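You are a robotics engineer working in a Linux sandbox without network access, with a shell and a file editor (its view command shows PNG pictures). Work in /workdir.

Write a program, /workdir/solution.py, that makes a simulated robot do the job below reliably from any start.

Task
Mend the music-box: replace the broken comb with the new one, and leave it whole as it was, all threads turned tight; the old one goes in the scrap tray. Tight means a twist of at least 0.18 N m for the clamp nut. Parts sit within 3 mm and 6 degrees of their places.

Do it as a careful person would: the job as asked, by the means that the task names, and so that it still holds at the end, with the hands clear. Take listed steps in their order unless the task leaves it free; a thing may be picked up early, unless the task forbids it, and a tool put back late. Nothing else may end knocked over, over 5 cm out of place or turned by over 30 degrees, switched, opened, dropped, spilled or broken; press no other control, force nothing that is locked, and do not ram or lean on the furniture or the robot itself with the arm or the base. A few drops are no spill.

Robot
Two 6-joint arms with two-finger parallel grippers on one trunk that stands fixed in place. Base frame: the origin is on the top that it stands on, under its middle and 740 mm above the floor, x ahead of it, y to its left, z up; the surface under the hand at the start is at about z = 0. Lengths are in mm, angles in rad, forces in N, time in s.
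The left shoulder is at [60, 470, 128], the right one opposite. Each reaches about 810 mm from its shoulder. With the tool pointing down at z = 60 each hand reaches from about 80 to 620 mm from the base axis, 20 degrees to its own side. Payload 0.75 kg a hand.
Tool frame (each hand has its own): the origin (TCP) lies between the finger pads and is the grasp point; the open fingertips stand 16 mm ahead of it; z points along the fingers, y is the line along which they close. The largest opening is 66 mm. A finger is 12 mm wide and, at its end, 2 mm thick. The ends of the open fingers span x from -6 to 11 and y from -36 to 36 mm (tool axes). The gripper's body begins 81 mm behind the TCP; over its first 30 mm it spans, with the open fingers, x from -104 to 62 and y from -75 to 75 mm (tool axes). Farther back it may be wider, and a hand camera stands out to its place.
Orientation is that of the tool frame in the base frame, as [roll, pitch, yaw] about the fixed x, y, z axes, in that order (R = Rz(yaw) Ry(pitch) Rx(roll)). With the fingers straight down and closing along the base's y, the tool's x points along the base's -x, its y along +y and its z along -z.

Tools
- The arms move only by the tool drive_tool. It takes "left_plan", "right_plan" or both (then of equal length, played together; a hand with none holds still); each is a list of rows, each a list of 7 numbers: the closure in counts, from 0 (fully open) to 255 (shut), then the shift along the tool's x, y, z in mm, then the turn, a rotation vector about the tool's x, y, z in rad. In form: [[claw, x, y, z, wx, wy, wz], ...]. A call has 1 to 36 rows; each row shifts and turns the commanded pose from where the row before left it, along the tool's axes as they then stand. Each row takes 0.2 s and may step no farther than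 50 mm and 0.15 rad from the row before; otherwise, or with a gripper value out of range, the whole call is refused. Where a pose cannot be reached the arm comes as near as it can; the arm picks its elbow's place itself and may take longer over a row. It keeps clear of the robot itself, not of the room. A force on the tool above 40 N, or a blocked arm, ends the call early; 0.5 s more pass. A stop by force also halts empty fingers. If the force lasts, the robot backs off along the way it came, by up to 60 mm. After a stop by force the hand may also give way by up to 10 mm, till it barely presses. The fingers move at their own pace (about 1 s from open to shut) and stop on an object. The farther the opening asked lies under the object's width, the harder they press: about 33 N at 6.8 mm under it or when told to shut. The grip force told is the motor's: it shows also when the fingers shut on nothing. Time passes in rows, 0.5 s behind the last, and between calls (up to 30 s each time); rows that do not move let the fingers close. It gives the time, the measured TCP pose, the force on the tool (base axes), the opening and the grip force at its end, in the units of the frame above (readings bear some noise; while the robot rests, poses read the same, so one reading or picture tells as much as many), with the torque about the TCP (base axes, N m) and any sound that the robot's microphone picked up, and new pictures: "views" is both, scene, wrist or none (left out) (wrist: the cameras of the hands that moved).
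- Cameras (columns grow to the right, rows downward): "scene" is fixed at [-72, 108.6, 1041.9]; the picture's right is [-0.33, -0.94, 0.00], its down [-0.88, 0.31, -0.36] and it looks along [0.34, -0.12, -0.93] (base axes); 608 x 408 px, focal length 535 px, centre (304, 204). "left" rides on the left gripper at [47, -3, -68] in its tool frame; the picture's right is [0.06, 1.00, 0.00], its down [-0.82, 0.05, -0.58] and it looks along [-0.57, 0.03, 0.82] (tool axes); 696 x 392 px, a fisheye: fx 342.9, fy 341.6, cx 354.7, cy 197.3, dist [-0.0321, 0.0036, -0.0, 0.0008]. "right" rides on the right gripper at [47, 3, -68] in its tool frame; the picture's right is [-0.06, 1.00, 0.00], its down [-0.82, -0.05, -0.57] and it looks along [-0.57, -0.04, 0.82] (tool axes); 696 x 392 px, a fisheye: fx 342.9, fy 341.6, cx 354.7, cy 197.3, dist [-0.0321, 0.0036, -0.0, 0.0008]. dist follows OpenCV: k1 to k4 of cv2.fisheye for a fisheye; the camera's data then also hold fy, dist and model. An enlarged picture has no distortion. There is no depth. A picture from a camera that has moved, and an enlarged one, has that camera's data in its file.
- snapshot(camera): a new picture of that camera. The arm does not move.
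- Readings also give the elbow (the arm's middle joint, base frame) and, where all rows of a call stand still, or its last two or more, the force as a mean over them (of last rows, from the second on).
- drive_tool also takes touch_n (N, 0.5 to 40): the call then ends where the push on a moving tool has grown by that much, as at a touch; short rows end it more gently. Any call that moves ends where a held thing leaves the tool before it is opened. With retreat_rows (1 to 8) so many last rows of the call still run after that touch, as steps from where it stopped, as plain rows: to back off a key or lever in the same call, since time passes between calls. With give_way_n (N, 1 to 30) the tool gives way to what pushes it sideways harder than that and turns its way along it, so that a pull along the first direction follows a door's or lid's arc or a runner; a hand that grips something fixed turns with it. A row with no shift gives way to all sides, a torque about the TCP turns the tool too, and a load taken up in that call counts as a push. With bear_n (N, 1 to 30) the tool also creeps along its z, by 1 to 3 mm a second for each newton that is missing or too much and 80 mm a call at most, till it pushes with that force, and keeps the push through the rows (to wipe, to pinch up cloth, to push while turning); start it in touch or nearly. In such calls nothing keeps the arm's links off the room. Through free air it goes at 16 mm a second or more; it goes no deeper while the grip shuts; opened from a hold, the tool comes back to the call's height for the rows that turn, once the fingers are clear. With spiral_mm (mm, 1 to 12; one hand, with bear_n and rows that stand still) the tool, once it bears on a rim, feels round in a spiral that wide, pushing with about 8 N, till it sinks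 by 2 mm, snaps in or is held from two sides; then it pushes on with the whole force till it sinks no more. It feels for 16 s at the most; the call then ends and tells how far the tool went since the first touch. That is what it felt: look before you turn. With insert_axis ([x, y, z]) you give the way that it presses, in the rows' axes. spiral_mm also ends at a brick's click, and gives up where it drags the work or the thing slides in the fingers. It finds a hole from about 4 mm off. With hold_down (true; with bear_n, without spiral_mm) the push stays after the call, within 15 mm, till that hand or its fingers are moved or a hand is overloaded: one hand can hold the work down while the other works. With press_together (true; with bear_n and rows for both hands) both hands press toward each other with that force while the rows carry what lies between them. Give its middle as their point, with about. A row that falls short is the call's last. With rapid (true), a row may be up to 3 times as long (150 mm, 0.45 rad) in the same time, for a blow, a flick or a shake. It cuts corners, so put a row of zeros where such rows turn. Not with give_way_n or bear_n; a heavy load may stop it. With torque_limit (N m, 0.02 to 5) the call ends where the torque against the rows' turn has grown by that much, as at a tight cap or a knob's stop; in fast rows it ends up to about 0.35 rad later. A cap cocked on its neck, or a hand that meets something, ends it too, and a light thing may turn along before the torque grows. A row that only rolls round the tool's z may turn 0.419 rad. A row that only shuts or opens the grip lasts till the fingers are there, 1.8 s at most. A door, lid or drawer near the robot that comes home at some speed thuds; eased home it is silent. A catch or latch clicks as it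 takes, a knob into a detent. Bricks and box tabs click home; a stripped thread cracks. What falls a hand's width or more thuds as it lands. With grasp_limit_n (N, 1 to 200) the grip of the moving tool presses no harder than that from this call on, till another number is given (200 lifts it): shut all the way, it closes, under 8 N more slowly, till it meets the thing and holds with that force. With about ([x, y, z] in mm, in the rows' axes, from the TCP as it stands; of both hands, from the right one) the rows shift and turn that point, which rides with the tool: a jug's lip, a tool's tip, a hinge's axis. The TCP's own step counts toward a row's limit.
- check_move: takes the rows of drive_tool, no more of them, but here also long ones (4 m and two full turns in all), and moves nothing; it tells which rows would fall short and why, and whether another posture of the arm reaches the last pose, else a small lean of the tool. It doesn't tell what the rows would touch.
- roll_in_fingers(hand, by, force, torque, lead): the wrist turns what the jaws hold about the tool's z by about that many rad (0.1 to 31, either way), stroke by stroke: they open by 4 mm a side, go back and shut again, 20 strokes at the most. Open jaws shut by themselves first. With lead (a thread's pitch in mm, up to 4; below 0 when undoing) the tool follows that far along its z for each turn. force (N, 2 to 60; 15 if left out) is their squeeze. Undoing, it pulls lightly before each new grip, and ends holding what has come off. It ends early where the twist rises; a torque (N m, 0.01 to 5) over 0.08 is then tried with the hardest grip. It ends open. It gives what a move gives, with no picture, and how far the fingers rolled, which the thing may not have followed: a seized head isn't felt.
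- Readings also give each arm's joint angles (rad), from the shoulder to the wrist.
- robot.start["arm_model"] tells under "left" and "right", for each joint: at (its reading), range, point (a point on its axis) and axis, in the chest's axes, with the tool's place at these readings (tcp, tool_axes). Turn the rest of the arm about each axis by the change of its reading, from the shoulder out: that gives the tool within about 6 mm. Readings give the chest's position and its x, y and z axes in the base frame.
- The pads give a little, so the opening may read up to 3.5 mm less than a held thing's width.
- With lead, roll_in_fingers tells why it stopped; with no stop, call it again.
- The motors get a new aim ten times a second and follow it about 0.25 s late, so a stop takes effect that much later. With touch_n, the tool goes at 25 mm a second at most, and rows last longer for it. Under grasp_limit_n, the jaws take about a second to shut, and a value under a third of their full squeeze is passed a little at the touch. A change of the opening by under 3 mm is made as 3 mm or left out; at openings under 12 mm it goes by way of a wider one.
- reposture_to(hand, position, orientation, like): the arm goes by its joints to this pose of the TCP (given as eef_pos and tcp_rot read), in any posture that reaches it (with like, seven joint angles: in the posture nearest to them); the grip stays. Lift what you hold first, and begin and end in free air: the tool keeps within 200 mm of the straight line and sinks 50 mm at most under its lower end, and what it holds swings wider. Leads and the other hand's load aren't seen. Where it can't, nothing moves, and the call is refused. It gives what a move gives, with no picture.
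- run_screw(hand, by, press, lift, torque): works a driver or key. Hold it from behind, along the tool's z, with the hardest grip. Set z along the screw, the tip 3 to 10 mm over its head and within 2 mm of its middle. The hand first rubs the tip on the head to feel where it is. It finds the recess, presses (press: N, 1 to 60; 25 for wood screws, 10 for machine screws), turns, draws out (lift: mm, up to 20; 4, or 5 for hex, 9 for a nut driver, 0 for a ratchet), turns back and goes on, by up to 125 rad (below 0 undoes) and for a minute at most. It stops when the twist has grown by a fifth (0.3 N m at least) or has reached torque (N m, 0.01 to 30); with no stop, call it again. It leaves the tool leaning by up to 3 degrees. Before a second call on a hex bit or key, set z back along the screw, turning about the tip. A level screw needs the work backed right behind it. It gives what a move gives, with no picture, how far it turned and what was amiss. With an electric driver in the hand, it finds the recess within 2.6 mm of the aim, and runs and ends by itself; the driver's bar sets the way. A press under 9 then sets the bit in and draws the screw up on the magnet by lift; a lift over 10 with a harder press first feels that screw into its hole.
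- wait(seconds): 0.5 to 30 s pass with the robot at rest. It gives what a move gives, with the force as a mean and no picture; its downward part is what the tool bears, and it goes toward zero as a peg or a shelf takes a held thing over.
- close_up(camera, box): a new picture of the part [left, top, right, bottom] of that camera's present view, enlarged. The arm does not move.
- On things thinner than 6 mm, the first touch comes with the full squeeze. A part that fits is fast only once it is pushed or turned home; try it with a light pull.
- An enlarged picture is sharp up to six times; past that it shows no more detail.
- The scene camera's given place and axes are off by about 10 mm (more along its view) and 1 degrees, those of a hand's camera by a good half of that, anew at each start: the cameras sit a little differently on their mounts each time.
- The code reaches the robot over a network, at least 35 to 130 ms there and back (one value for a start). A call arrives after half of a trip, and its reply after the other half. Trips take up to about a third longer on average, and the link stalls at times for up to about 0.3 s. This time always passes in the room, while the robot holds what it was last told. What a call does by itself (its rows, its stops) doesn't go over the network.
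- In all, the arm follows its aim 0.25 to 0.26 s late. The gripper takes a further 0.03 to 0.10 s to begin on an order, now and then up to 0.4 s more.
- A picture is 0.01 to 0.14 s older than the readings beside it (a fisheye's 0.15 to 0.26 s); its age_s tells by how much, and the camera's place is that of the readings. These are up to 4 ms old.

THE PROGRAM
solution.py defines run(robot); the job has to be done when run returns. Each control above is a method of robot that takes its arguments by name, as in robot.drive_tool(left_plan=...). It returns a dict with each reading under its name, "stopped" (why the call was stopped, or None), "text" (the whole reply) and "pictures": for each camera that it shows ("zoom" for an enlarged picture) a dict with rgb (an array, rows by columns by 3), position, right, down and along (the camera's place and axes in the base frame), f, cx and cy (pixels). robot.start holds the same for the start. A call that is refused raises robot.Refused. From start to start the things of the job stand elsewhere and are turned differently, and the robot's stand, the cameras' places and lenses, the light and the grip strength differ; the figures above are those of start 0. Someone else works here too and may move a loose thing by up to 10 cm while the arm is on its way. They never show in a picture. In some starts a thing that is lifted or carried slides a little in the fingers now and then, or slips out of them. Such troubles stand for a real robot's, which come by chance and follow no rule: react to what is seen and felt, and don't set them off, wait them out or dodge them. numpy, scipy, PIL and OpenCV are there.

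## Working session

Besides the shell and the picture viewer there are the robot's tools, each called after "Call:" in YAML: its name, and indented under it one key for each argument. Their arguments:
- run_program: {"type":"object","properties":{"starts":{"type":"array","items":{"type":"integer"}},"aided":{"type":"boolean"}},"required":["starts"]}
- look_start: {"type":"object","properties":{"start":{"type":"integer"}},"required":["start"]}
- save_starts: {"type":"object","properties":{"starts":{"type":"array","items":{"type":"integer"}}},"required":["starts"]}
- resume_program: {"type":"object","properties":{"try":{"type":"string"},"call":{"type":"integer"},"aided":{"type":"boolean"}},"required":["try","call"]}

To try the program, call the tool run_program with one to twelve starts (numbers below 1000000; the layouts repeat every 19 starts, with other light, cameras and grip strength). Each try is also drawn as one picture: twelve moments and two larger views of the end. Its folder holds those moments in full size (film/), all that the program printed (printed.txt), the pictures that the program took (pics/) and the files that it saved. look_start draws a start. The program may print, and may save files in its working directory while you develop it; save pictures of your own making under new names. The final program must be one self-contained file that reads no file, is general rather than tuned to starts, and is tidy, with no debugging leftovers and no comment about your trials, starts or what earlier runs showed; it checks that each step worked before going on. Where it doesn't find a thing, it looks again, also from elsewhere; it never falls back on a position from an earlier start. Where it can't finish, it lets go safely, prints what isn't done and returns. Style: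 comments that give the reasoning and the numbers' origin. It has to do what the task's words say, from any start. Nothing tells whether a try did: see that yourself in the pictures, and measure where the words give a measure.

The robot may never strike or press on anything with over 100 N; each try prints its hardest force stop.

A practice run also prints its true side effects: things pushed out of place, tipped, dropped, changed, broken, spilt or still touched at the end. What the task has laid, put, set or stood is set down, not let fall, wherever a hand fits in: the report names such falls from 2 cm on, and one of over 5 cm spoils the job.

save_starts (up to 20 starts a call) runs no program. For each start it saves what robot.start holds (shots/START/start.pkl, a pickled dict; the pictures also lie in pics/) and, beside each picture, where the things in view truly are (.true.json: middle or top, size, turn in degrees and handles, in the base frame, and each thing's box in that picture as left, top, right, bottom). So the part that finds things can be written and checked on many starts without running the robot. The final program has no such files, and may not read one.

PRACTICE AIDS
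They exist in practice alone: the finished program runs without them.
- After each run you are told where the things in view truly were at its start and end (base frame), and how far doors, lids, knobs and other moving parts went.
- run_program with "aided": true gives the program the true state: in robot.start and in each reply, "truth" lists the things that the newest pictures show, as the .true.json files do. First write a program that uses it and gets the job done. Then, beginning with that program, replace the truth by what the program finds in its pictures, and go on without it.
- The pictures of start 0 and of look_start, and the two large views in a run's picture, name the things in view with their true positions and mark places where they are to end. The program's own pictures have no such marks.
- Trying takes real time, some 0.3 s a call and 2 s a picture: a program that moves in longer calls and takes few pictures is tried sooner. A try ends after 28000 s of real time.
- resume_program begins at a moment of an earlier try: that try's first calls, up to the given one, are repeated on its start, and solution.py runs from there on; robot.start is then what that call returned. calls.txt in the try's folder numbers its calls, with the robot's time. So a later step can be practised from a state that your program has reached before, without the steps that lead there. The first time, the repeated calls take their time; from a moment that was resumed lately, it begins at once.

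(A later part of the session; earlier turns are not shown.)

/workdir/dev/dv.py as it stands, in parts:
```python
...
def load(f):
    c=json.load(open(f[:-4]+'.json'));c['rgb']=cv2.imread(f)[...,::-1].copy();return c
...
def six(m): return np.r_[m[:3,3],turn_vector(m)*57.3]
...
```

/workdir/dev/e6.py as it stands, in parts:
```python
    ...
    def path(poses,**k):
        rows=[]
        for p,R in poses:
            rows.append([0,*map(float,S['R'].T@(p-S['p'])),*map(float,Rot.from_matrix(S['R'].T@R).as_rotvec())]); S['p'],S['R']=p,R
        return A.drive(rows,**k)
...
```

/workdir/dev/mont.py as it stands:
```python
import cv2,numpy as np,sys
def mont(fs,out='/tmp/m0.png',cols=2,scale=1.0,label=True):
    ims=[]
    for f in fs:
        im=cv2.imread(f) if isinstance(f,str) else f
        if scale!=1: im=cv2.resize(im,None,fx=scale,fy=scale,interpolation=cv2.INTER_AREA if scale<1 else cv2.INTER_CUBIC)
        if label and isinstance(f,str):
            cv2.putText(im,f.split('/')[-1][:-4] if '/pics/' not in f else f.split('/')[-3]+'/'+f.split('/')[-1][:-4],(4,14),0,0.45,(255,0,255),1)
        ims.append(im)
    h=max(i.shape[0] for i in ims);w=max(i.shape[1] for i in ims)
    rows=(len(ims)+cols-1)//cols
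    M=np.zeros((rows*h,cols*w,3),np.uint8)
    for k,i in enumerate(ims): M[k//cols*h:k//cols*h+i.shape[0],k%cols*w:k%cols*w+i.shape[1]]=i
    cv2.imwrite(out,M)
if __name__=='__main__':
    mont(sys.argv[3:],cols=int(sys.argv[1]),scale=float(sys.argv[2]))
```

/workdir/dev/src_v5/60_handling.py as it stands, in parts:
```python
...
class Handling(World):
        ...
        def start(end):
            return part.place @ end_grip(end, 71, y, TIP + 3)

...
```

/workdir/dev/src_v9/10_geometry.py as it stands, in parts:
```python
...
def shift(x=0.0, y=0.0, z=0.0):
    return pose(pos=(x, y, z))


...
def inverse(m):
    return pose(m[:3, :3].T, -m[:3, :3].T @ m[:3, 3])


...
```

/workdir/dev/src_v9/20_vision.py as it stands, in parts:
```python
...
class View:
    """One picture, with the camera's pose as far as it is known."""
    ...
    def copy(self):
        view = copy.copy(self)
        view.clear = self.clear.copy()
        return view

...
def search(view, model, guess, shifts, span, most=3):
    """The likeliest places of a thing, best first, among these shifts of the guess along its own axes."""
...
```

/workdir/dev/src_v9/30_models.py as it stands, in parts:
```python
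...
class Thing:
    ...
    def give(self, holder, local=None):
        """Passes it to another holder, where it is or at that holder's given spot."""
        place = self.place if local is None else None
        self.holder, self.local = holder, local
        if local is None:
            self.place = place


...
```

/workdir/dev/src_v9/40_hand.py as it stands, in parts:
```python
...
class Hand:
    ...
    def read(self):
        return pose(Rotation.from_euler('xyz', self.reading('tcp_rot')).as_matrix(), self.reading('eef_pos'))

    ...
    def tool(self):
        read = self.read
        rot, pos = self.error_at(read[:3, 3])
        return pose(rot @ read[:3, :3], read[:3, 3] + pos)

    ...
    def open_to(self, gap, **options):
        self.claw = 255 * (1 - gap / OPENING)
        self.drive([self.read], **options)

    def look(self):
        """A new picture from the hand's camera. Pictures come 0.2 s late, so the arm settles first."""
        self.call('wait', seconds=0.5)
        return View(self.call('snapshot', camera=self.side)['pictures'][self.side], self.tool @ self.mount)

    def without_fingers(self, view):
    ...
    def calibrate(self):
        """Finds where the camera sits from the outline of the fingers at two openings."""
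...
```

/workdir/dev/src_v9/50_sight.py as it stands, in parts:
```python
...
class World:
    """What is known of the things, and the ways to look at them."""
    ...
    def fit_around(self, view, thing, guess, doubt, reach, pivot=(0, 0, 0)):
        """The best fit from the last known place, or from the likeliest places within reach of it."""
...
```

```bash
cd /workdir && P=runs/065_start137/pics; python - <<'E'
import cv2,sys
sys.path.insert(0,'dev')
from mont import mont
P='runs/065_start137/pics/'
ims=[]
for n in [628,635,638,641,644,650,662,666,678,695,711,716,733,748,754,766]:
    im=cv2.imread(P+f'{n}_right.png')[90:330,230:480].copy();cv2.putText(im,str(n),(4,14),0,0.5,(255,0,255),1);ims.append(im)
mont(ims,cols=6,scale=0.85)
mont([P+n+'.png' for n in ['774_right','777_right','789_left','805_right','820_right','823_right']],out='/tmp/m1.png',cols=2,scale=0.85)
E
sed -n 645,825p runs/065_start137/calls.txt | awk '{printf "%s:%s:%s ", $1,$2,substr($4,1,2)}' | cut -c1-2500
```

```text
645:909.0:sn 646:911.9:dr 647:913.0:wa 648:913.0:sn 649:915.9:dr 650:917.0:wa 651:917.0:sn 652:919.9:dr 653:921.0:wa 654:921.0:sn 655:924.0:dr 656:925.0:wa 657:925.0:sn 658:927.0:dr 659:928.8:dr 660:930.1:dr 661:931.1:wa 662:931.2:sn 663:932.2:dr 664:933.2:wa 665:933.3:sn 666:936.2:dr 667:937.2:wa 668:937.3:sn 669:940.2:dr 670:941.2:wa 671:941.3:sn 672:944.2:dr 673:945.3:wa 674:945.3:sn 675:947.1:dr 676:948.7:dr 677:950.2:dr 678:951.2:wa 679:951.3:sn 680:952.2:dr 681:953.2:wa 682:953.3:sn 683:956.1:dr 684:957.2:wa 685:957.2:sn 686:960.1:dr 687:961.2:wa 688:961.2:sn 689:964.1:dr 690:965.2:wa 691:965.2:sn 692:968.1:dr 693:969.2:wa 694:969.2:sn 695:971.1:dr 696:973.0:dr 697:974.6:dr 698:975.7:wa 699:975.7:sn 700:976.6:dr 701:977.7:wa 702:977.7:sn 703:980.6:dr 704:981.7:wa 705:981.7:sn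 706:984.6:dr 707:985.7:wa 708:985.7:sn 709:988.6:dr 710:989.7:wa 711:989.7:sn 712:992.1:dr 713:994.1:dr 714:995.2:dr 715:997.0:dr 716:998.2:dr 717:999.7:dr 718:1000.8:wa 719:1000.8:sn 720:1004.6:dr 721:1005.7:wa 722:1005.7:sn 723:1013.5:dr 724:1017.0:dr 725:1024.4:dr 726:1025.5:wa 727:1025.5:sn 728:1027.7:dr 729:1028.7:wa 730:1028.8:sn 731:1030.2:dr 732:1031.2:wa 733:1031.2:sn 734:1033.2:dr 735:1035.0:dr 736:1044.2:dr 737:1051.8:dr 738:1054.9:dr 739:1056.0:wa 740:1056.0:sn 741:1058.1:dr 742:1059.1:wa 743:1059.2:sn 744:1062.1:dr 745:1063.2:wa 746:1063.2:sn 747:1066.1:dr 748:1067.2:wa 749:1067.2:sn 750:1069.3:dr 751:1070.2:dr 752:1071.2:dr 753:1072.4:dr 754:1073.9:dr 755:1075.2:dr 756:1076.3:dr 757:1077.5:dr 758:1078.5:dr 759:1080.2:dr 760:1081.4:dr 761:1082.8:dr 762:1083.8:wa 763:1083.8:sn 764:1087.5:dr 765:1088.5:wa 766:1088.6:sn 767:1092.6:dr 768:1093.6:wa 769:1093.7:sn 770:1097.5:dr 771:1098.5:wa 772:1098.6:sn 773:1104.2:dr 774:1104.2:sn 775:1107.0:dr 776:1108.0:wa 777:1108.1:sn 778:1110.3:dr 779:1111.5:wa 780:1111.5:sn 781:1114.2:dr 782:1115.3:wa 783:1115.3:sn 784:1119.4:dr 785:1120.5:wa 786:1120.5:sn 787:1124.8:dr 788:1125.8:wa 789:1125.8:sn 790:1130.1:dr 791:1131.2:wa 792:1131.2:sn 793:1136.5:dr 794:1139.7:dr 795:1140.7:wa 796:1140.8:sn 797:1145.6:dr 798:1146.6:wa 799:1146.7:sn 800:1151.4:dr 801:1152.6:wa 802:1152.6:sn 803:1157.3:dr 804:1158.3:wa 805:1158.4:sn 806:1161.0:dr 807:1162.1:wa 808:1162.1:sn 809:1165.1:dr 810:1166.1:wa 811:1166.2:sn 812:1168.7:dr 813:1169.8:wa 814:1169.8:sn 815:1171.3:dr 816:1172.9:dr 817:1176.2:dr 818:1177.3:wa 819:1177.3:sn 820:1181.5:dr 821:1182.6:wa 822:1182.6:sn 823:1186.6:dr 824:1187.6:wa 825:1187.7:sn 
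```

View /tmp/m0.png

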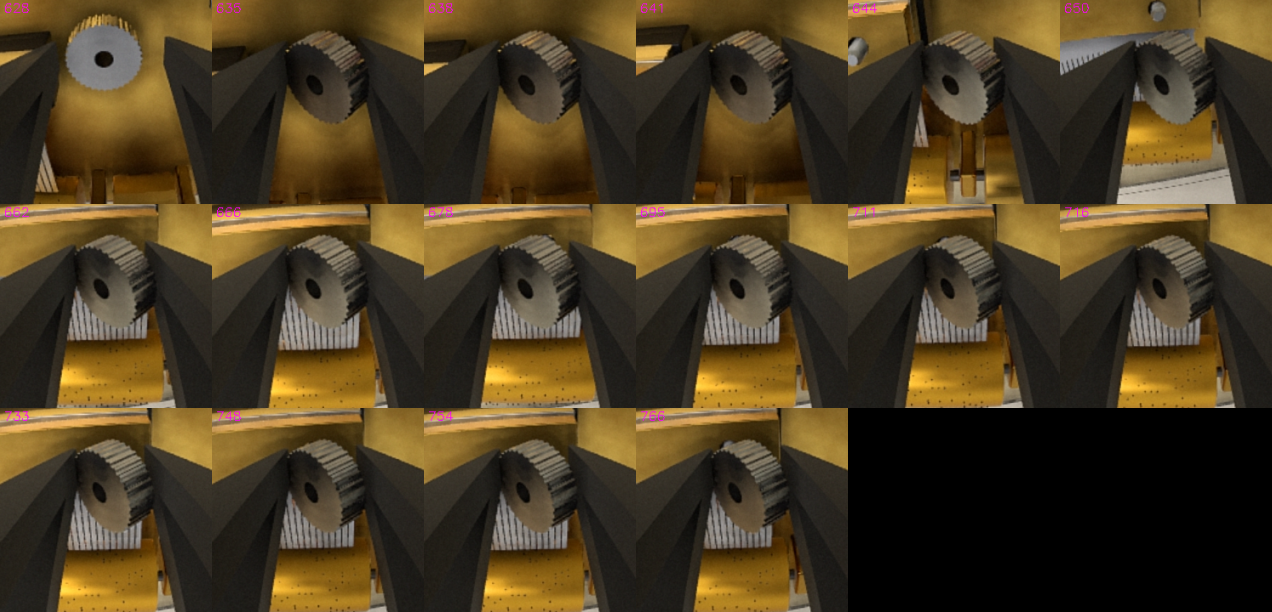

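View /tmp/m1.png

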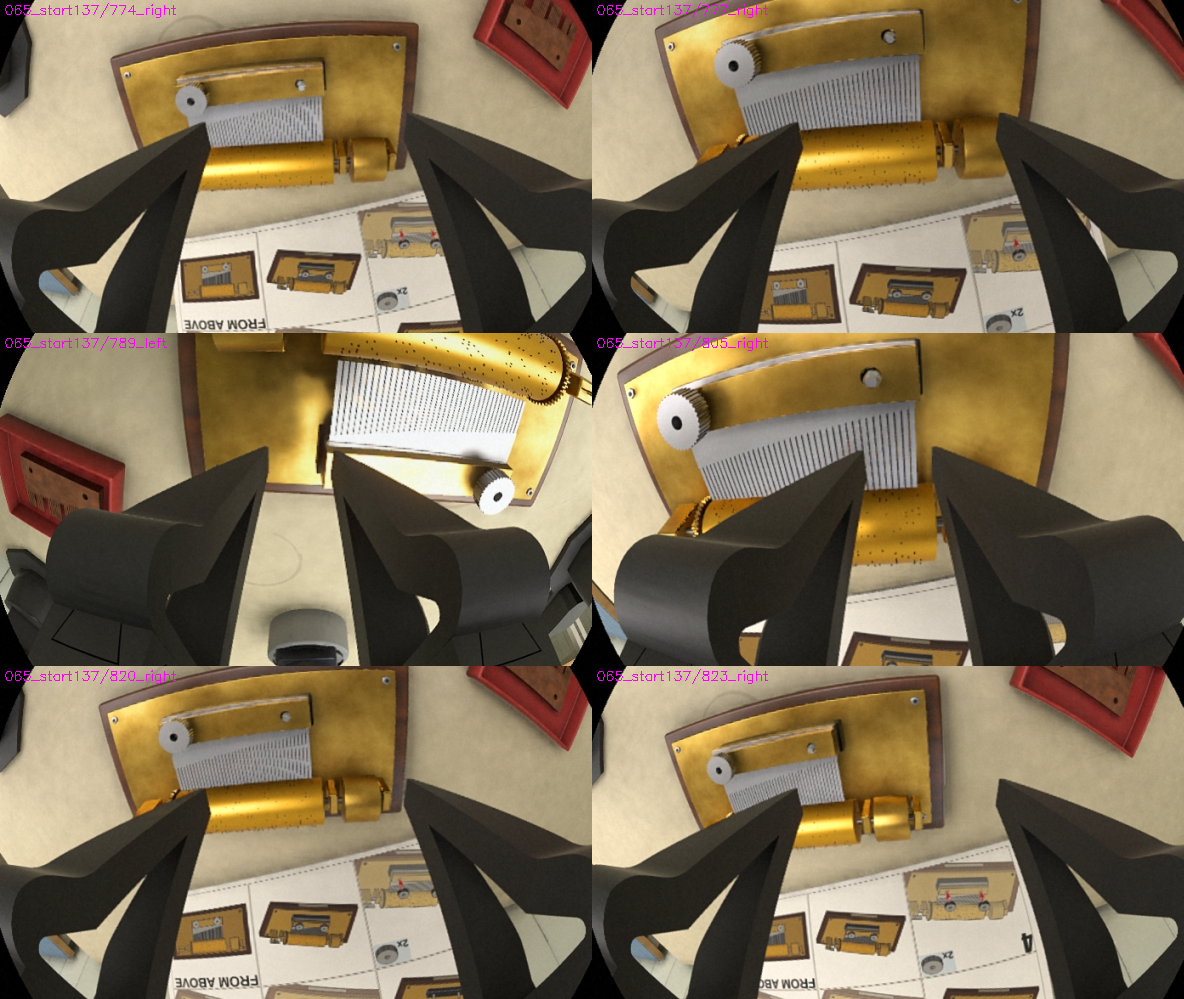

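```bash
cd /workdir && python - <<'E'
import glob,re,numpy as np
S={}
for f in glob.glob('runs/0[4-6]*/log.txt'):
    prev=''
    for l in open(f):
        m=re.search(r'held [lr] (left nut|right nut|clamp bar|new comb|broken comb) ([\d.]+) n=(\d+) \[(.*)\]',l)
        if m:
            v=np.array(m[4].split(),float);k=m[1].split()[-1]
            S.setdefault(k,[]).append((float(m[2]),int(m[3]),np.hypot(v[3],v[4]),f.split('/')[1],l.split()[0]))
for k,v in S.items():
    s=np.array([x[0] for x in v]);t=np.array([x[2] for x in v])
    print(k,len(v),'score pct',np.percentile(s,[0,.5,1,5,25,50]).round(2),'tilt pct',np.percentile(t,[50,90,99,100]).round(1))
print(sorted(S['nut'])[:40])
E
grep -n "class Nut" -A95 src/30_models.py
```

```text
nut 1014 score pct [0.52 0.58 0.59 0.68 0.77 0.86] tilt pct [0.6 1.1 2.6 3. ]
bar 675 score pct [0.43 0.47 0.49 0.54 0.61 0.67] tilt pct [ 0.6  1.5  4.9 10. ]
comb 1173 score pct [0.36 0.48 0.54 0.64 0.72 0.78] tilt pct [1.  2.8 6.2 7.6]
[(0.52, 130, np.float64(0.9219544457292888), '059_start129', '#117'), (0.54, 62, np.float64(0.7), '058_start106', '#136'), (0.56, 139, np.float64(2.3), '059_start129', '#118'), (0.57, 66, np.float64(0.4242640687119285), '055_start45', '#94'), (0.58, 67, np.float64(0.447213595499958), '055_start45', '#89'), (0.58, 68, np.float64(0.4), '055_start48', '#130'), (0.58, 68, np.float64(0.5), '058_start108', '#120'), (0.58, 68, np.float64(0.58309518948453), '055_start45', '#98'), (0.58, 68, np.float64(0.9055385138137417), '058_start108', '#118'), (0.59, 69, np.float64(0.6), '055_start45', '#93'), (0.59, 69, np.float64(0.6324555320336759), '055_start45', '#91'), (0.6, 70, np.float64(0.282842712474619), '055_start45', '#90'), (0.6, 71, np.float64(0.4), '058_start108', '#119'), (0.6, 72, np.float64(0.6324555320336759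), '047_start53', '#102'), (0.61, 72, np.float64(0.6708203932499369), '047_start53', '#107'), (0.61, 74, np.float64(0.9055385138137417), '047_start53', '#98'), (0.61, 153, np.float64(2.80178514522438), '059_start129', '#116'), (0.61, 154, np.float64(2.9068883707497264), '059_start129', '#115'), (0.62, 73, np.float64(0.5385164807134504), '058_start108', '#124'), (0.62, 73, np.float64(0.9055385138137417), '055_start45', '#104'), (0.62, 105, np.float64(1.140175425099138), '047_start53', '#138'), (0.63, 75, np.float64(0.3605551275463989), '055_start45', '#100'), (0.63, 75, np.float64(0.4), '058_start106', '#139'), (0.63, 75, np.float64(0.9), '058_start106', '#115'), (0.63, 75, np.float64(0.9219544457292888), '055_start45', '#105'), (0.64, 76, np.float64(0.5), '055_start45', '#99'), (0.64, 77, np.float64(0.806225774829855), '055_start45', '#103'), (0.64, 78, np.float64(0.565685424949238), '047_start53', '#103'), (0.64, 81, np.float64(0.7), '047_start53', '#115'), (0.65, 78, np.float64(0.7280109889280518), '055_start48', '#143'), (0.65, 78, np.float64(0.9486832980505138), '058_start106', '#123'), (0.65, 80, np.float64(1.2), '047_start53', '#110'), (0.65, 111, np.float64(1.4422205101855956), '059_start129', '#133'), (0.66, 79, np.float64(0.6082762530298219), '047_start53', '#180'), (0.66, 79, np.float64(0.8), '047_start53', '#106'), (0.66, 79, np.float64(0.9848857801796105), '058_start106', '#118'), (0.66, 79, np.float64(1.019803902718557), '058_start106', '#114'), (0.66, 79, np.float64(1.2), '058_start106', '#119'), (0.66, 80, np.float64(0.41231056256176607), '055_start45', '#88'), (0.66, 80, np.float64(0.6), '055_start45', '#121')]
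256:class Nut(Part):
257-    """A knurled disc on a hub. It is taken with the camera behind the box, from where the box shows best.
258-
259-    After a fall it may stand on its rim or lie on its face. These postures are one and two quarter turns about its
260-    frame's x. The frame itself stays level, under the disc's middle.
261-    """
262-
263-    # Its tilt cannot be told from its rim.
264-    slide = (3, 3, 3, 0, 0, 0)
265-    postures, stride, seen_within = (0, 1, 2), 12, 2.0
266-    # For each posture: the height of the disc's middle, and of the fingertips round it.
267-    middles, tips = (9.5, 12.6, 4.5), (4.5, 8.0, 2.5)
268-    across = 23.9
269-
270-    def __init__(self, end):
271-        super().__init__('left nut' if end < 0 else 'right nut', NUT_SEATS[end], [], 0, [2.0, 1.5, 2.5, 0.015, 0.015, 0.01])
272-        self.rest = NUT_RESTS[end]
273-        self.lie(0)
274-
275-    def lie(self, posture):
276-        self.posture, self.swing, self.width = posture, 180 * (posture == 1), self.across
277-        self.shape = twist([0, 0, self.middles[posture], -posture * math.pi / 2, 0, 0]) @ shift(z=-self.middles[0])
278-        on_rim, level = (-11, 11, -9, 5, 0, 2 * self.middles[1]), (-11, 11, -11, 11, 0, NUT_HEIGHT)
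279-        self.blocks = self.bulk = [on_rim if posture == 1 else level]
280-        self.grips = [self.grip_at(-math.pi / 2)]
281-
282-    def grip_at(self, heading):
283-        return downward([0, 0, TIP + self.tips[self.posture]], heading)
284-
285-    def holds(self):
286-        if self.posture == 1:
287-            by_faces = [shift(y=-2) @ self.grip_at(heading) for heading in (0, math.pi)]
288-            return [self.grip_at(end * math.pi / 2) for end in (-1, 1)] + by_faces
289-        # One that leans is taken by the two sides that are level.
290-        grips = [self.grip_at(heading) for heading in np.radians(range(-90, 270, 15))]
291-        return [grip for grip in grips if abs((self.place @ grip)[2, 1]) < 0.12]
292-
293-    def width_at(self, grip):
294-        """Across its faces the pads meet the hub, or the disc alone."""
295-        return 11.0 if self.posture == 1 and abs(grip[1, 1]) > 0.7 else self.across
296-
297-    def tool_at(self, grip):
298-        """The fingers do not follow its lean."""
299-        middle = apply(self.place, [0, 0, self.middles[self.posture]])
300-        return shift(*middle) @ pose(levelling(self.place)) @ shift(*-middle) @ self.place @ grip
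301-
302-    def has_its_colour(self, view, place):
303-        """On the picture's scale of warmth, steel reads under 0.7, and brass and the tray read from 1.2 to 5."""
304-        within = np.concatenate([ring(0, 0, z, radius, ANY).points for z in (7, 12) for radius in (6, 10)])
305-        return np.percentile(view.sample(view.layers, view.seen(place @ self.shape, within))[:, 2], 25) < 1
306-
307-    def turning_grip(self):
308-        """A slanting grip that keeps the fingertips 2 mm off the table, before and after a quarter turn."""
309-        x, z = (4.0, 12.5) if self.posture == 1 else (0.0, 14.0)
310-        return downward([0, 0, self.middles[self.posture]], -math.pi / 2) @ twist([0, 0, 0, 0, SLANT, 0]) @ shift(-x, 0, -z)
311-
312-    def edges(self, eye):
313-        """Its knurled rim is a rougher edge than its hole, and its wall mirrors what it stands on."""
314-        eye = apply(inverse(self.shape), eye)
315-        edges = Edges()
316-        for z, up, radius in ((NUT_HEIGHT, 1, NUT_RADIUS), (HUB_HEIGHT, -1, NUT_RADIUS), (0, -1, HUB_RADIUS)):
317-            rim = ring(0, 0, z, radius, WARMER if self.on_studs else ANY, int(7.7 * radius), 0.3)
318-            if (eye[2] - z) * up > 0:
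319-                edges += rim
320-            elif self.posture == 1:
321-                edges += rim[((eye - rim.points) * rim.out).sum(1) > 0]
322-        if self.posture == 1:
323-            edges += upright(0, 0, HUB_HEIGHT, NUT_HEIGHT, NUT_RADIUS, eye, ANY, 1.0)
324-        if abs(eye[2] - NUT_HEIGHT / 2) > 0.4 * np.linalg.norm(eye[:2]):
325-            edges += ring(0, 0, NUT_HEIGHT * (eye[2] > 0), NUT_HOLE, LIGHTER | COOLER, 18)
326-        # The disc hides the hub from above, and the hub hides part of the disc from below.
327-        z, radius = (HUB_HEIGHT, NUT_RADIUS) if eye[2] > HUB_HEIGHT else (0, HUB_RADIUS)
328-        way = (z - edges.points[:, 2:]) / (eye[2] - edges.points[:, 2:])
329-        crossing = edges.points + way * (eye - edges.points)
330-        return edges[(way[:, 0] < 1e-6) | (np.linalg.norm(crossing[:, :2], axis=1) > radius)].moved(self.shape)
331-
332-
333-def model_of(thing, things):
334-    """A thing's edges with those of the parts on it, less what it and its neighbours hide."""
335-    root = thing.holder if isinstance(thing.holder, Thing) else thing
336-    family = [(other, other.local if other.holder is thing else inverse(thing.place) @ other.place)
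337-              for other in things if other is not thing and root in (other, other.holder) and not other.lost_by]
338-    # A nut's edges already leave out what it hides of itself.
339-    family += [] if isinstance(thing, Nut) else [(thing, np.eye(4))]
340-
341-    def model(eye):
342-        edges = thing.edges(eye)
343-        for part, place in family:
344-            if part.holder is thing:
345-                # Parts have play on their studs, so they count for less.
346-                edges += part.edges(apply(inverse(place), eye)).moved(place, 0.4)
347-        hidden = np.zeros(len(edges), bool)
348-        for part, place in family:
349-            back = inverse(place)
350-            hidden |= behind(apply(back, edges.points), apply(back, eye), [shrunk(block, 0.8) for block in part.blocks])
351-        return edges[~hidden]
```

```bash
cd /workdir && grep -n "^class Thing" -A125 src/30_models.py
```

```text
55:class Thing:
56-    """A rigid thing. It stands on the table, or its holder (the box, the tray, a hand) carries it.
57-
58-    edges(eye) gives its edges as seen from a point in its own frame. Its blocks hide edges behind them; its bulk is
59-    what a hand has to keep clear of.
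60-    """
61-
62-    blocks = ()
63-    # How far it may have been turned since a hand last saw it, and the steps in which that is searched (degrees).
64-    swing, stride = 40, 5
65-    postures = (0,)
66-
67-    def __init__(self, name):
68-        self.name, self.bulk, self.posture = name, self.blocks, 0
69-        self.holder, self.local, self.seen_by, self.lost_by = None, None, None, None
70-
71-    def lie(self, posture):
72-        self.posture = posture
73-
74-    def has_its_colour(self, view, place):
75-        """A large thing is known well enough by its edges."""
76-        return True
77-
78-    @property
79-    def known(self):
80-        return self.local is not None and not self.lost_by and (not isinstance(self.holder, Thing) or self.holder.known)
81-
82-    @property
83-    def place(self):
84-        return self.local if self.holder is None else self.holder.place @ self.local
85-
86-    @place.setter
87-    def place(self, place):
88-        self.local = place if self.holder is None else inverse(self.holder.place) @ place
89-
90-    def headings(self):
91-        """The headings at which it has to be looked for."""
92-        swing = self.swing if self.seen_by or not self.swing else 180
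93-        return heading_of(self.place) + np.radians(range(-swing, swing + 1, self.stride))
94-
95-    def give(self, holder, local=None):
96-        """Passes it to another holder, where it is or at that holder's given spot."""
97-        place = self.place if local is None else None
98-        self.holder, self.local = holder, local
99-        if local is None:
100-            self.place = place
101-
102-
103-class Box(Thing):
104-    blocks = [BED, *WORKS]
105-
106-    def __init__(self):
107-        super().__init__('music-box')
108-        self.bulk = [*self.blocks, WOOD, PLATE, *STUDS]
109-
110-    def edges(self, eye):
111-        edges = outline(WOOD, eye, LIGHTER, 6, rounding=3.7) + outline(PLATE, eye, LESS_YELLOW, 6)
112-        edges += outline(BED, eye, WARMER, weight=0.6)
113-        for end in (-1, 1):
114-            for side in (-1, 1):
115-                edges += ring(end * SCREW_X, side * SCREW_Y, SCREW_TOP, 1.6, LIGHTER, 8)
116-            edges += upright(end * STUD_X, STUD_Y, BED[5] + 1, STUD_TOP - 1.5, STUD_RADIUS, eye, ANY)
117-            edges += ring(end * STUD_X, STUD_Y, STUD_TOP, STUD_TIP, ANY, 8)
118-        return edges
119-
120-
121-class Tray(Thing):
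122-    def __init__(self):
123-        super().__init__('scrap tray')
124-        x0, x1, y0, y1, _, top = TRAY
125-        self.bulk = [(x0, x1, y0, y1, 0, TRAY_FLOOR), *[(x, x + TRAY_WALL, y0, y1, 0, top) for x in (x0, x1 - TRAY_WALL)],
126-                     *[(x0, x1, y, y + TRAY_WALL, 0, top) for y in (y0, y1 - TRAY_WALL)]]
127-
128-    def edges(self, eye):
129-        return outline(TRAY, eye, LESS_RED, 6, rounding=1.0)
130-
131-
132-class Part(Thing):
133-    """A thing that gets picked up.
134-
135-    grips are poses of the TCP in its frame, width is what the jaws read on it, and play is how far it may settle in
136-    them: along and about its own axes, at the fingertips. slide is how much farther it may go if it slips.
137-    """
138-
139-    swing = 180
140-    slide = (3, 3, 3, 0.05, 0.1, 0.05)
141-    # The score that a close look has to reach after a fall.
142-    convincing = 0.6
143-    # How far the pictures may be wrong about its height over the box.
144-    seen_within = 4.5
145-
146-    def __init__(self, name, seat, grips, width, play):
147-        super().__init__(name)
148-        self.seat, self.grips, self.width, self.play = seat, grips, width, np.array(play)
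149-        self.as_gripped, self.failed = None, []
150-
151-    def holds(self):
152-        """All the grips by which it can be got out of a tight spot."""
153-        return self.grips
154-
155-    def misses(self, hand, grip):
156-        """How often that hand and grip have failed since it was last picked up."""
157-        return sum(other is hand and np.allclose(tried, grip) for other, tried in self.failed)
158-
159-    def width_at(self, grip):
160-        return self.width
161-
162-    def tool_at(self, grip):
163-        return self.place @ grip
164-
165-    @property
166-    def held(self):
167-        return self.holder is not None and not isinstance(self.holder, Thing)
168-
169-    @property
170-    def raised(self):
171-        """How far over its seat it is, while the box holds it."""
172-        return self.local[2, 3] - self.seat[2, 3]
173-
174-    @property
175-    def on_studs(self):
176-        return (isinstance(self.holder, Box) and self.posture == 0
177-                and np.linalg.norm((self.local - self.seat)[:2, 3]) < 3 and self.local[2, 3] < STUD_TOP + 3)
178-
179-    @property
180-    def seated(self):
```

```bash
cd /workdir && cat dev/dv.py | head -70; ls runs/065_start137/pics | head -20 | tr '\n' ' '; sed -n 178,256p src/30_models.py
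```

```text
import sys,glob,pickle,json
sys.path.insert(0,'/workdir/dev')
for _f in sorted(glob.glob('/workdir/src/*.py')): exec(compile(open(_f).read(),_f,'exec'))
from mont import mont
np.set_printoptions(precision=2,suppress=True,linewidth=200)
def load(f):
    c=json.load(open(f[:-4]+'.json'));c['rgb']=cv2.imread(f)[...,::-1].copy();return c
def metas():
    for f in sorted(glob.glob('runs/009_start*/meta.pkl')):
        yield int(f.split('start')[1].split('/')[0]),pickle.load(open(f,'rb'))
def draw(view,items,scale=2,crop=None,text='',gamma=1.0):
    im=view.picture['rgb'][...,::-1].copy()
    if gamma!=1: im=(255*(im/255.)**gamma).astype(np.uint8)
    im[view.clear==0]=im[view.clear==0]*.8+np.array([40,0,0])
    im=cv2.resize(im,None,fx=scale,fy=scale,interpolation=cv2.INTER_CUBIC)
    for model,place in items:
        e=model(view.eye(place))
        if not len(e): continue
        at,n=view.trace(place,e);off,fd=view.find_edges(at,n,e.kind,1.5);sh=view.shows(at)
        for u,o,f,s in zip(at,off,fd,sh):
            if s: cv2.circle(im,tuple(int(round(v*16)) for v in (u+.5)*scale-.5),int(16*max(1,scale*.6)),(0,255,0) if f and abs(o)<1 else (255,0,255),-1,cv2.LINE_AA,4)
    if crop: im=im[int(crop[1]*scale):int(crop[3]*scale),int(crop[0]*scale):int(crop[2]*scale)].copy()
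    cv2.putText(im,text,(4,16),0,.5,(255,0,0),2)
    return im
def true_place(T,name,k=0):
    t=T[name][k];return flat(t['centre'][0],t['centre'][1],math.radians(t['yaw']),t['foot_top_z'][0])
def meta(run):
    out=[]
    for x in pickle.load(open(f'runs/{run}/meta.pkl','rb')):
        v=View(x['pic'],x['camera']);v.clear=np.unpackbits(x['clear'])[:v.clear.size].reshape(v.clear.shape);x['view']=v;out.append(x)
    return out
def six(m): return np.r_[m[:3,3],turn_vector(m)*57.3]
def mkthings(comb='old',bar=True,nuts=(-1,1),parked=()):
    box=Thing('box',box_edges,[BED,*WORKS]);box.local=np.eye(4);T=[box]
    if comb:
        c=Thing('comb',functools.partial(comb_edges,LESS_RED|DARKER if comb=='old' else WARMER|DARKER),[COMB_BACK,COMB_TEETH]);c.give(box,COMB_SEAT);T.append(c)
    if bar:
        c=Thing('bar',bar_edges,[BAR]);c.give(box,BAR_SEAT);T.append(c)
    for e in nuts:
        c=Thing('nut',nut_edges,[NUT]);c.give(box,NUT_SEATS[e]);T.append(c)
    return T

def getp(k):
    return globals()[k] if isinstance(k,str) else globals()[k[0]][k[1]]
def setp(k,v):
    if isinstance(k,str): globals()[k]=v;return
    b=list(globals()[k[0]]);b[k[1]]=v
    if len(k)>2: b[k[2]]=-v
    globals()[k[0]]=tuple(b)
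def bundle(items,free,reaches=(3,2,1.5,1.5),doubt=(20,20,20,.06,.06,.06)):
    """items: [views,model,place]; dims are module constants"""
    nud=np.diag([.01]*3+[1e-4]*3);nf=len(free)
    for reach in reaches:
        H=np.eye(nf)*.05;g=np.zeros(nf);keep=[];tot=good=0;ss=[]
        for vs,m,p in items:
            R=[]
            for v in vs:
                eye=v.eye(p);e0=m(eye);sel=v.shows(v.seen(p,e0.points));e=e0[sel]
                if len(e)<5: continue
                at,n=v.trace(p,e);off,fd=v.find_edges(at,n,e.kind,reach)
                Jp=np.stack([((v.seen(p@twist(k),e.points)-at)*n).sum(1)/k.sum() for k in nud],1);Jd=[]
                for k in free:
                    o=getp(k);setp(k,o+1e-5);e1=m(eye);setp(k,o)
                    Jd.append(((v.seen(p,e1.points[sel])-at)*n).sum(1)/1e-5 if len(e1)==len(e0) else np.zeros(len(e)))
                R.append((Jp,np.array(Jd).T,off,fd,fd*e.weight/(1+(off/(.35*reach))**2)**2))
            Jp,Jd,off,fd,w=(np.concatenate(c) for c in zip(*R))
            A=Jp.T@(w[:,None]*Jp)+np.diag(np.array(doubt)**-2.)*.5;B=Jp.T@(w[:,None]*Jd);b=Jp.T@(w*off)
            H+=Jd.T@(w[:,None]*Jd)-B.T@np.linalg.solve(A,B);g+=Jd.T@(w*off)-B.T@np.linalg.solve(A,b)
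            keep.append((A,B,b));tot+=len(off);good+=(fd&(abs(off)<1)).sum();ss+=list(abs(off[fd]))
        d=np.linalg.solve(H,g)
000_left.json 000_left.png 000_right.json 000_right.png 000_scene.json 000_scene.png 006_left.json 006_left.png 010_left.json 010_left.png 013_right.json 013_right.png 016_right.json 016_right.png 017_scene.json 017_scene.png 021_right.json 021_right.png 023_scene.json 023_scene.png 
    @property
    def seated(self):
        """Whether it is right down at both studs, as far as that can be seen."""
        return self.on_studs and self.raised + STUD_X * abs(self.local[2, 0]) < self.seen_within and abs(self.local[2, 1]) < 0.08

    def holes(self, y, z):
        """With the studs in them they make no clear edges."""
        ends = () if self.on_studs else (-1, 1)
        return sum((ring(end * STUD_X, y, z, HOLE_RADIUS, ANY if self.held else LIGHTER, 14) for end in ends), Edges())


def end_grip(end, x, y, z, lean=0.0):
    """The fingers across a long part near one end, with the camera outward, so that it looks along the part."""
    return downward([end * x, y, z], 0 if end > 0 else math.pi) @ twist([0, 0, 0, 0, lean, 0])


class Comb(Part):
    """At 68 mm a comb is too wide for the jaws. But its back stands out 2 mm beyond the teeth at each end, and there it
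    can be pinched, with one finger's slanting flank right up against the teeth's plate."""

    blocks = [COMB_BACK, COMB_TEETH]
    # Its colour bears a fit out, and its teeth may be hidden under the cylinder.
    convincing = 0.5

    def __init__(self, name, shade, kind):
        grips = [end_grip(end, 62.7, COMB_HOLE_Y, TIP + 1.0, 0.04) for end in (-1, 1)]
        super().__init__(name, COMB_SEAT, grips, 24.5, [1.5, 1.5, 0.7, 0.06, 0.06, 0.05])
        self.shade, self.kind = shade, kind

    def has_its_colour(self, view, place):
        return view.shade(place, lattice((54, 8, 0), (6, 4, 1)) + [0, COMB_HOLE_Y, COMB_BACK[5]]) == self.shade

    def edges(self, eye):
        """The rim of its top. Its sides mirror what lies around them, so they make no edges."""
        (_, length, rear, step, _, top), (_, span, _, front, _, teeth) = self.blocks
        kind = self.kind | (REDDER if self.lost_by or isinstance(self.holder, Tray) else 0)
        edges = line([1 - length, rear, top], [length - 1, rear, top], [0, -1, 0], kind, 3)
        edges += line([1 - span, front, teeth], [span - 1, front, teeth], [0, 1, 0], kind, 5)
        for end in (-1, 1):
            edges += line([end * length, rear + 1, top], [end * length, step - 1, top], [end, 0, 0], kind, 2)
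            edges += line([end * span, step + 1, teeth], [end * span, front - 1, teeth], [end, 0, 0], kind, 4)
        if isinstance(self.holder, Thing) and not self.on_studs:
            # Leaning away from the lamp, it can be darker than what shows behind it.
            edges.kind[((eye - edges.points) * edges.out).sum(1) < 0] |= LIGHTER
        return edges + self.holes(COMB_HOLE_Y, top)


class Bar(Part):
    """It is the same on both faces. After a fall it may stand on its edge, which is posture 1."""

    postures = (0, 1)

    def __init__(self):
        grips = [end_grip(end, 26, 0, TIP + 2.0) for end in (-1, 1)]
        super().__init__('clamp bar', BAR_SEAT, grips, 21.4, [1.0, 1.5, 1.0, 0.04, 0.02, 0.03])
        self.lie(0)

    def lie(self, posture):
        self.posture = posture
        self.blocks = self.bulk = [BAR_ON_EDGE if posture else BAR]

    def has_its_colour(self, view, place):
        """In the glare of the lamp it is as white as steel."""
        return view.shade(place, lattice((54, 2, 0), (6, 2, 1)) + [0, 0, self.blocks[0][5]]) in ('brass', 'steel')

    def holds(self):
        return self.grips if self.on_studs else [end_grip(end, x, 0, TIP + 2.0) for x in (26, 0, 48) for end in (-1, 1)]

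    def edges(self, eye):
        if self.posture:
            # Only its short ends tell it from the box's long edges, so they count for more.
            edges = outline(BAR_ON_EDGE, eye, LESS_YELLOW, 2)
            edges.weight += 4 * np.abs(edges.along[:, 1])
            return edges
        return outline(BAR, eye, LESS_YELLOW | REDDER | DARKER, 3, top=True) + self.holes(0, BAR[5])


class Nut(Part):
```

```bash
cd /workdir && cat > dev/rp.py <<'E'
exec(open('/workdir/dev/dv.py').read())
def fake(run,side):
    """World + calibrated hand for replaying the pictures of a real-build run (in-hand geometry only)."""
    st=pickle.load(open('shots/0/start.pkl','rb'))
    class R: start=st
    w=World(R());h=w.hands[side=='right']
    fs=sorted(glob.glob(f'runs/{run}/pics/*_{side}.png'),key=lambda f:int(f.split('/')[-1].split('_')[0]))[1:3]
    it=iter(fs)
    h.open_to=lambda g,**o:h.readings.__setitem__(f'{side}_finger_gap',g)
    h.look=lambda:View(load(next(it)),h.tool@h.mount)
    h.calibrate();assert h.calibrated
    def at(n,gap):
        h.open_to(gap);h.look=lambda:View(load(f'runs/{run}/pics/{n:03d}_{side}.png'),h.tool@h.mount)
    return w,h,at
E
cat > /tmp/t.py <<'E'
exec(open('/workdir/dev/rp.py').read())
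w,h,at=fake('065_start137','right');nut=w.nuts[0]
World.note=lambda w,h,tag,t,f:print(tag,round(f.score,2),f.count,six(inverse(t.grips[0])@inverse(f.place)@h.tool).round(1))
for n in (635,638,641,644,650,662,695,766):
    at(n,24);nut.local=None;nut.give(h,inverse(nut.grips[0]));nut.as_gripped=nut.local
    print(n,end=' ');w.look(h)
E
python /tmp/t.py
```

```text
635 held 0.28 54 [-0.2  0.5 -2.6 -0.1 -0.   0. ]
638 held 0.3 58 [ 0.9  0.2 -5.1  0.2  0.2  0. ]
641 held 0.28 55 [-0.3  0.5 -2.4 -0.3 -0.  -0. ]
644 held 0.19 40 [ 0.6 -0.4 -2.  -0.   0.3  0. ]
650 held 0.22 45 [ 0.   0.7 -1.1 -0.1  0.2  0. ]
662 held 0.26 52 [ 0.   0.5 -2.2  0.6  0.6  0. ]
695 held 0.28 52 [ 0.1  0.3 -2.4  0.4  0.6  0. ]
766 held 0.3 49 [ 1.5  0.7 -4.   0.3 -0.2 -0. ]
```

```bash
cd /workdir && cat > /tmp/t.py <<'E'
exec(open('/workdir/dev/rp.py').read())
w,h,at=fake('065_start137','right');nut=w.nuts[0]
for n in (613,616,619,622,625,628):
    at(n,35);nut.local=None;nut.give(None,h.tool@shift(z=15)@inverse(nut.grips[0]))
    v=h.without_fingers(h.look())
    f=w.fit_around(v,nut,nut.place,[5,5,5,.01,.01,.01],(6,6,6))
    j=json.load(open(f'runs/065_start137/pics/{n}_right.json'))
    print(n,round(f.score,2),six(inverse(nut.grips[0])@inverse(f.place)@h.tool).round(1),np.round(j['position'],1),np.round(j['along'],3))
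for n in (635,638,641):
    j=json.load(open(f'runs/065_start137/pics/{n}_right.json'));print(n,np.round(j['position'],1),np.round(j['along'],3),np.round(j['right'],3))
E
python /tmp/t.py; sed -n 612,640p runs/065_start137/calls.txt | awk '{printf "%s:%s:%s ", $1,$2,substr($4,1,2)}'
```

```text
613 0.9 [  0.5   1.6 -17.6  -0.2  -0.4   0. ] [216.4   1.4 136.6] [ 0.53 -0.13 -0.84]
616 0.9 [  2.2   2.1 -16.9  -0.3  -0.4   0. ] [214.2   2.6 135. ] [ 0.53 -0.14 -0.83]
619 0.91 [  2.7   1.8 -17.   -0.3  -0.3   0. ] [213.8   2.  135.2] [ 0.53 -0.14 -0.83]
622 0.9 [  2.3   1.9 -16.7  -0.3  -0.4   0. ] [213.9   2.  134.8] [ 0.54 -0.14 -0.83]
625 0.9 [  2.4   2.2 -16.   -0.3  -0.4   0. ] [213.8   1.5 134.1] [ 0.54 -0.13 -0.83]
628 0.9 [  1.7   2.6 -14.1  -0.1  -0.5  -0. ] [214.2   2.2 132. ] [ 0.53 -0.15 -0.83]
635 [216.5   2.3 114.3] [ 0.54 -0.13 -0.83] [0.29 0.96 0.04]
638 [216.8   0.6 118. ] [ 0.54 -0.14 -0.83] [0.28 0.96 0.02]
641 [219.7  -0.9 123.7] [ 0.53 -0.16 -0.83] [0.29 0.96 0.01]
612:871.4:dr 613:872.4:wa 614:872.5:sn 615:873.4:dr 616:875.5:dr 617:876.7:dr 618:877.6:dr 619:878.6:dr 620:879.8:dr 621:880.9:dr 622:881.7:dr 623:883.0:dr 624:884.1:wa 625:884.1:sn 626:887.1:dr 627:888.1:wa 628:888.2:sn 629:891.1:dr 630:892.1:wa 631:892.2:sn 632:895.1:dr 633:896.2:wa 634:896.2:sn 635:899.1:dr 636:900.2:wa 637:900.3:sn 638:902.1:dr 639:904.1:dr 640:905.9:dr 
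```

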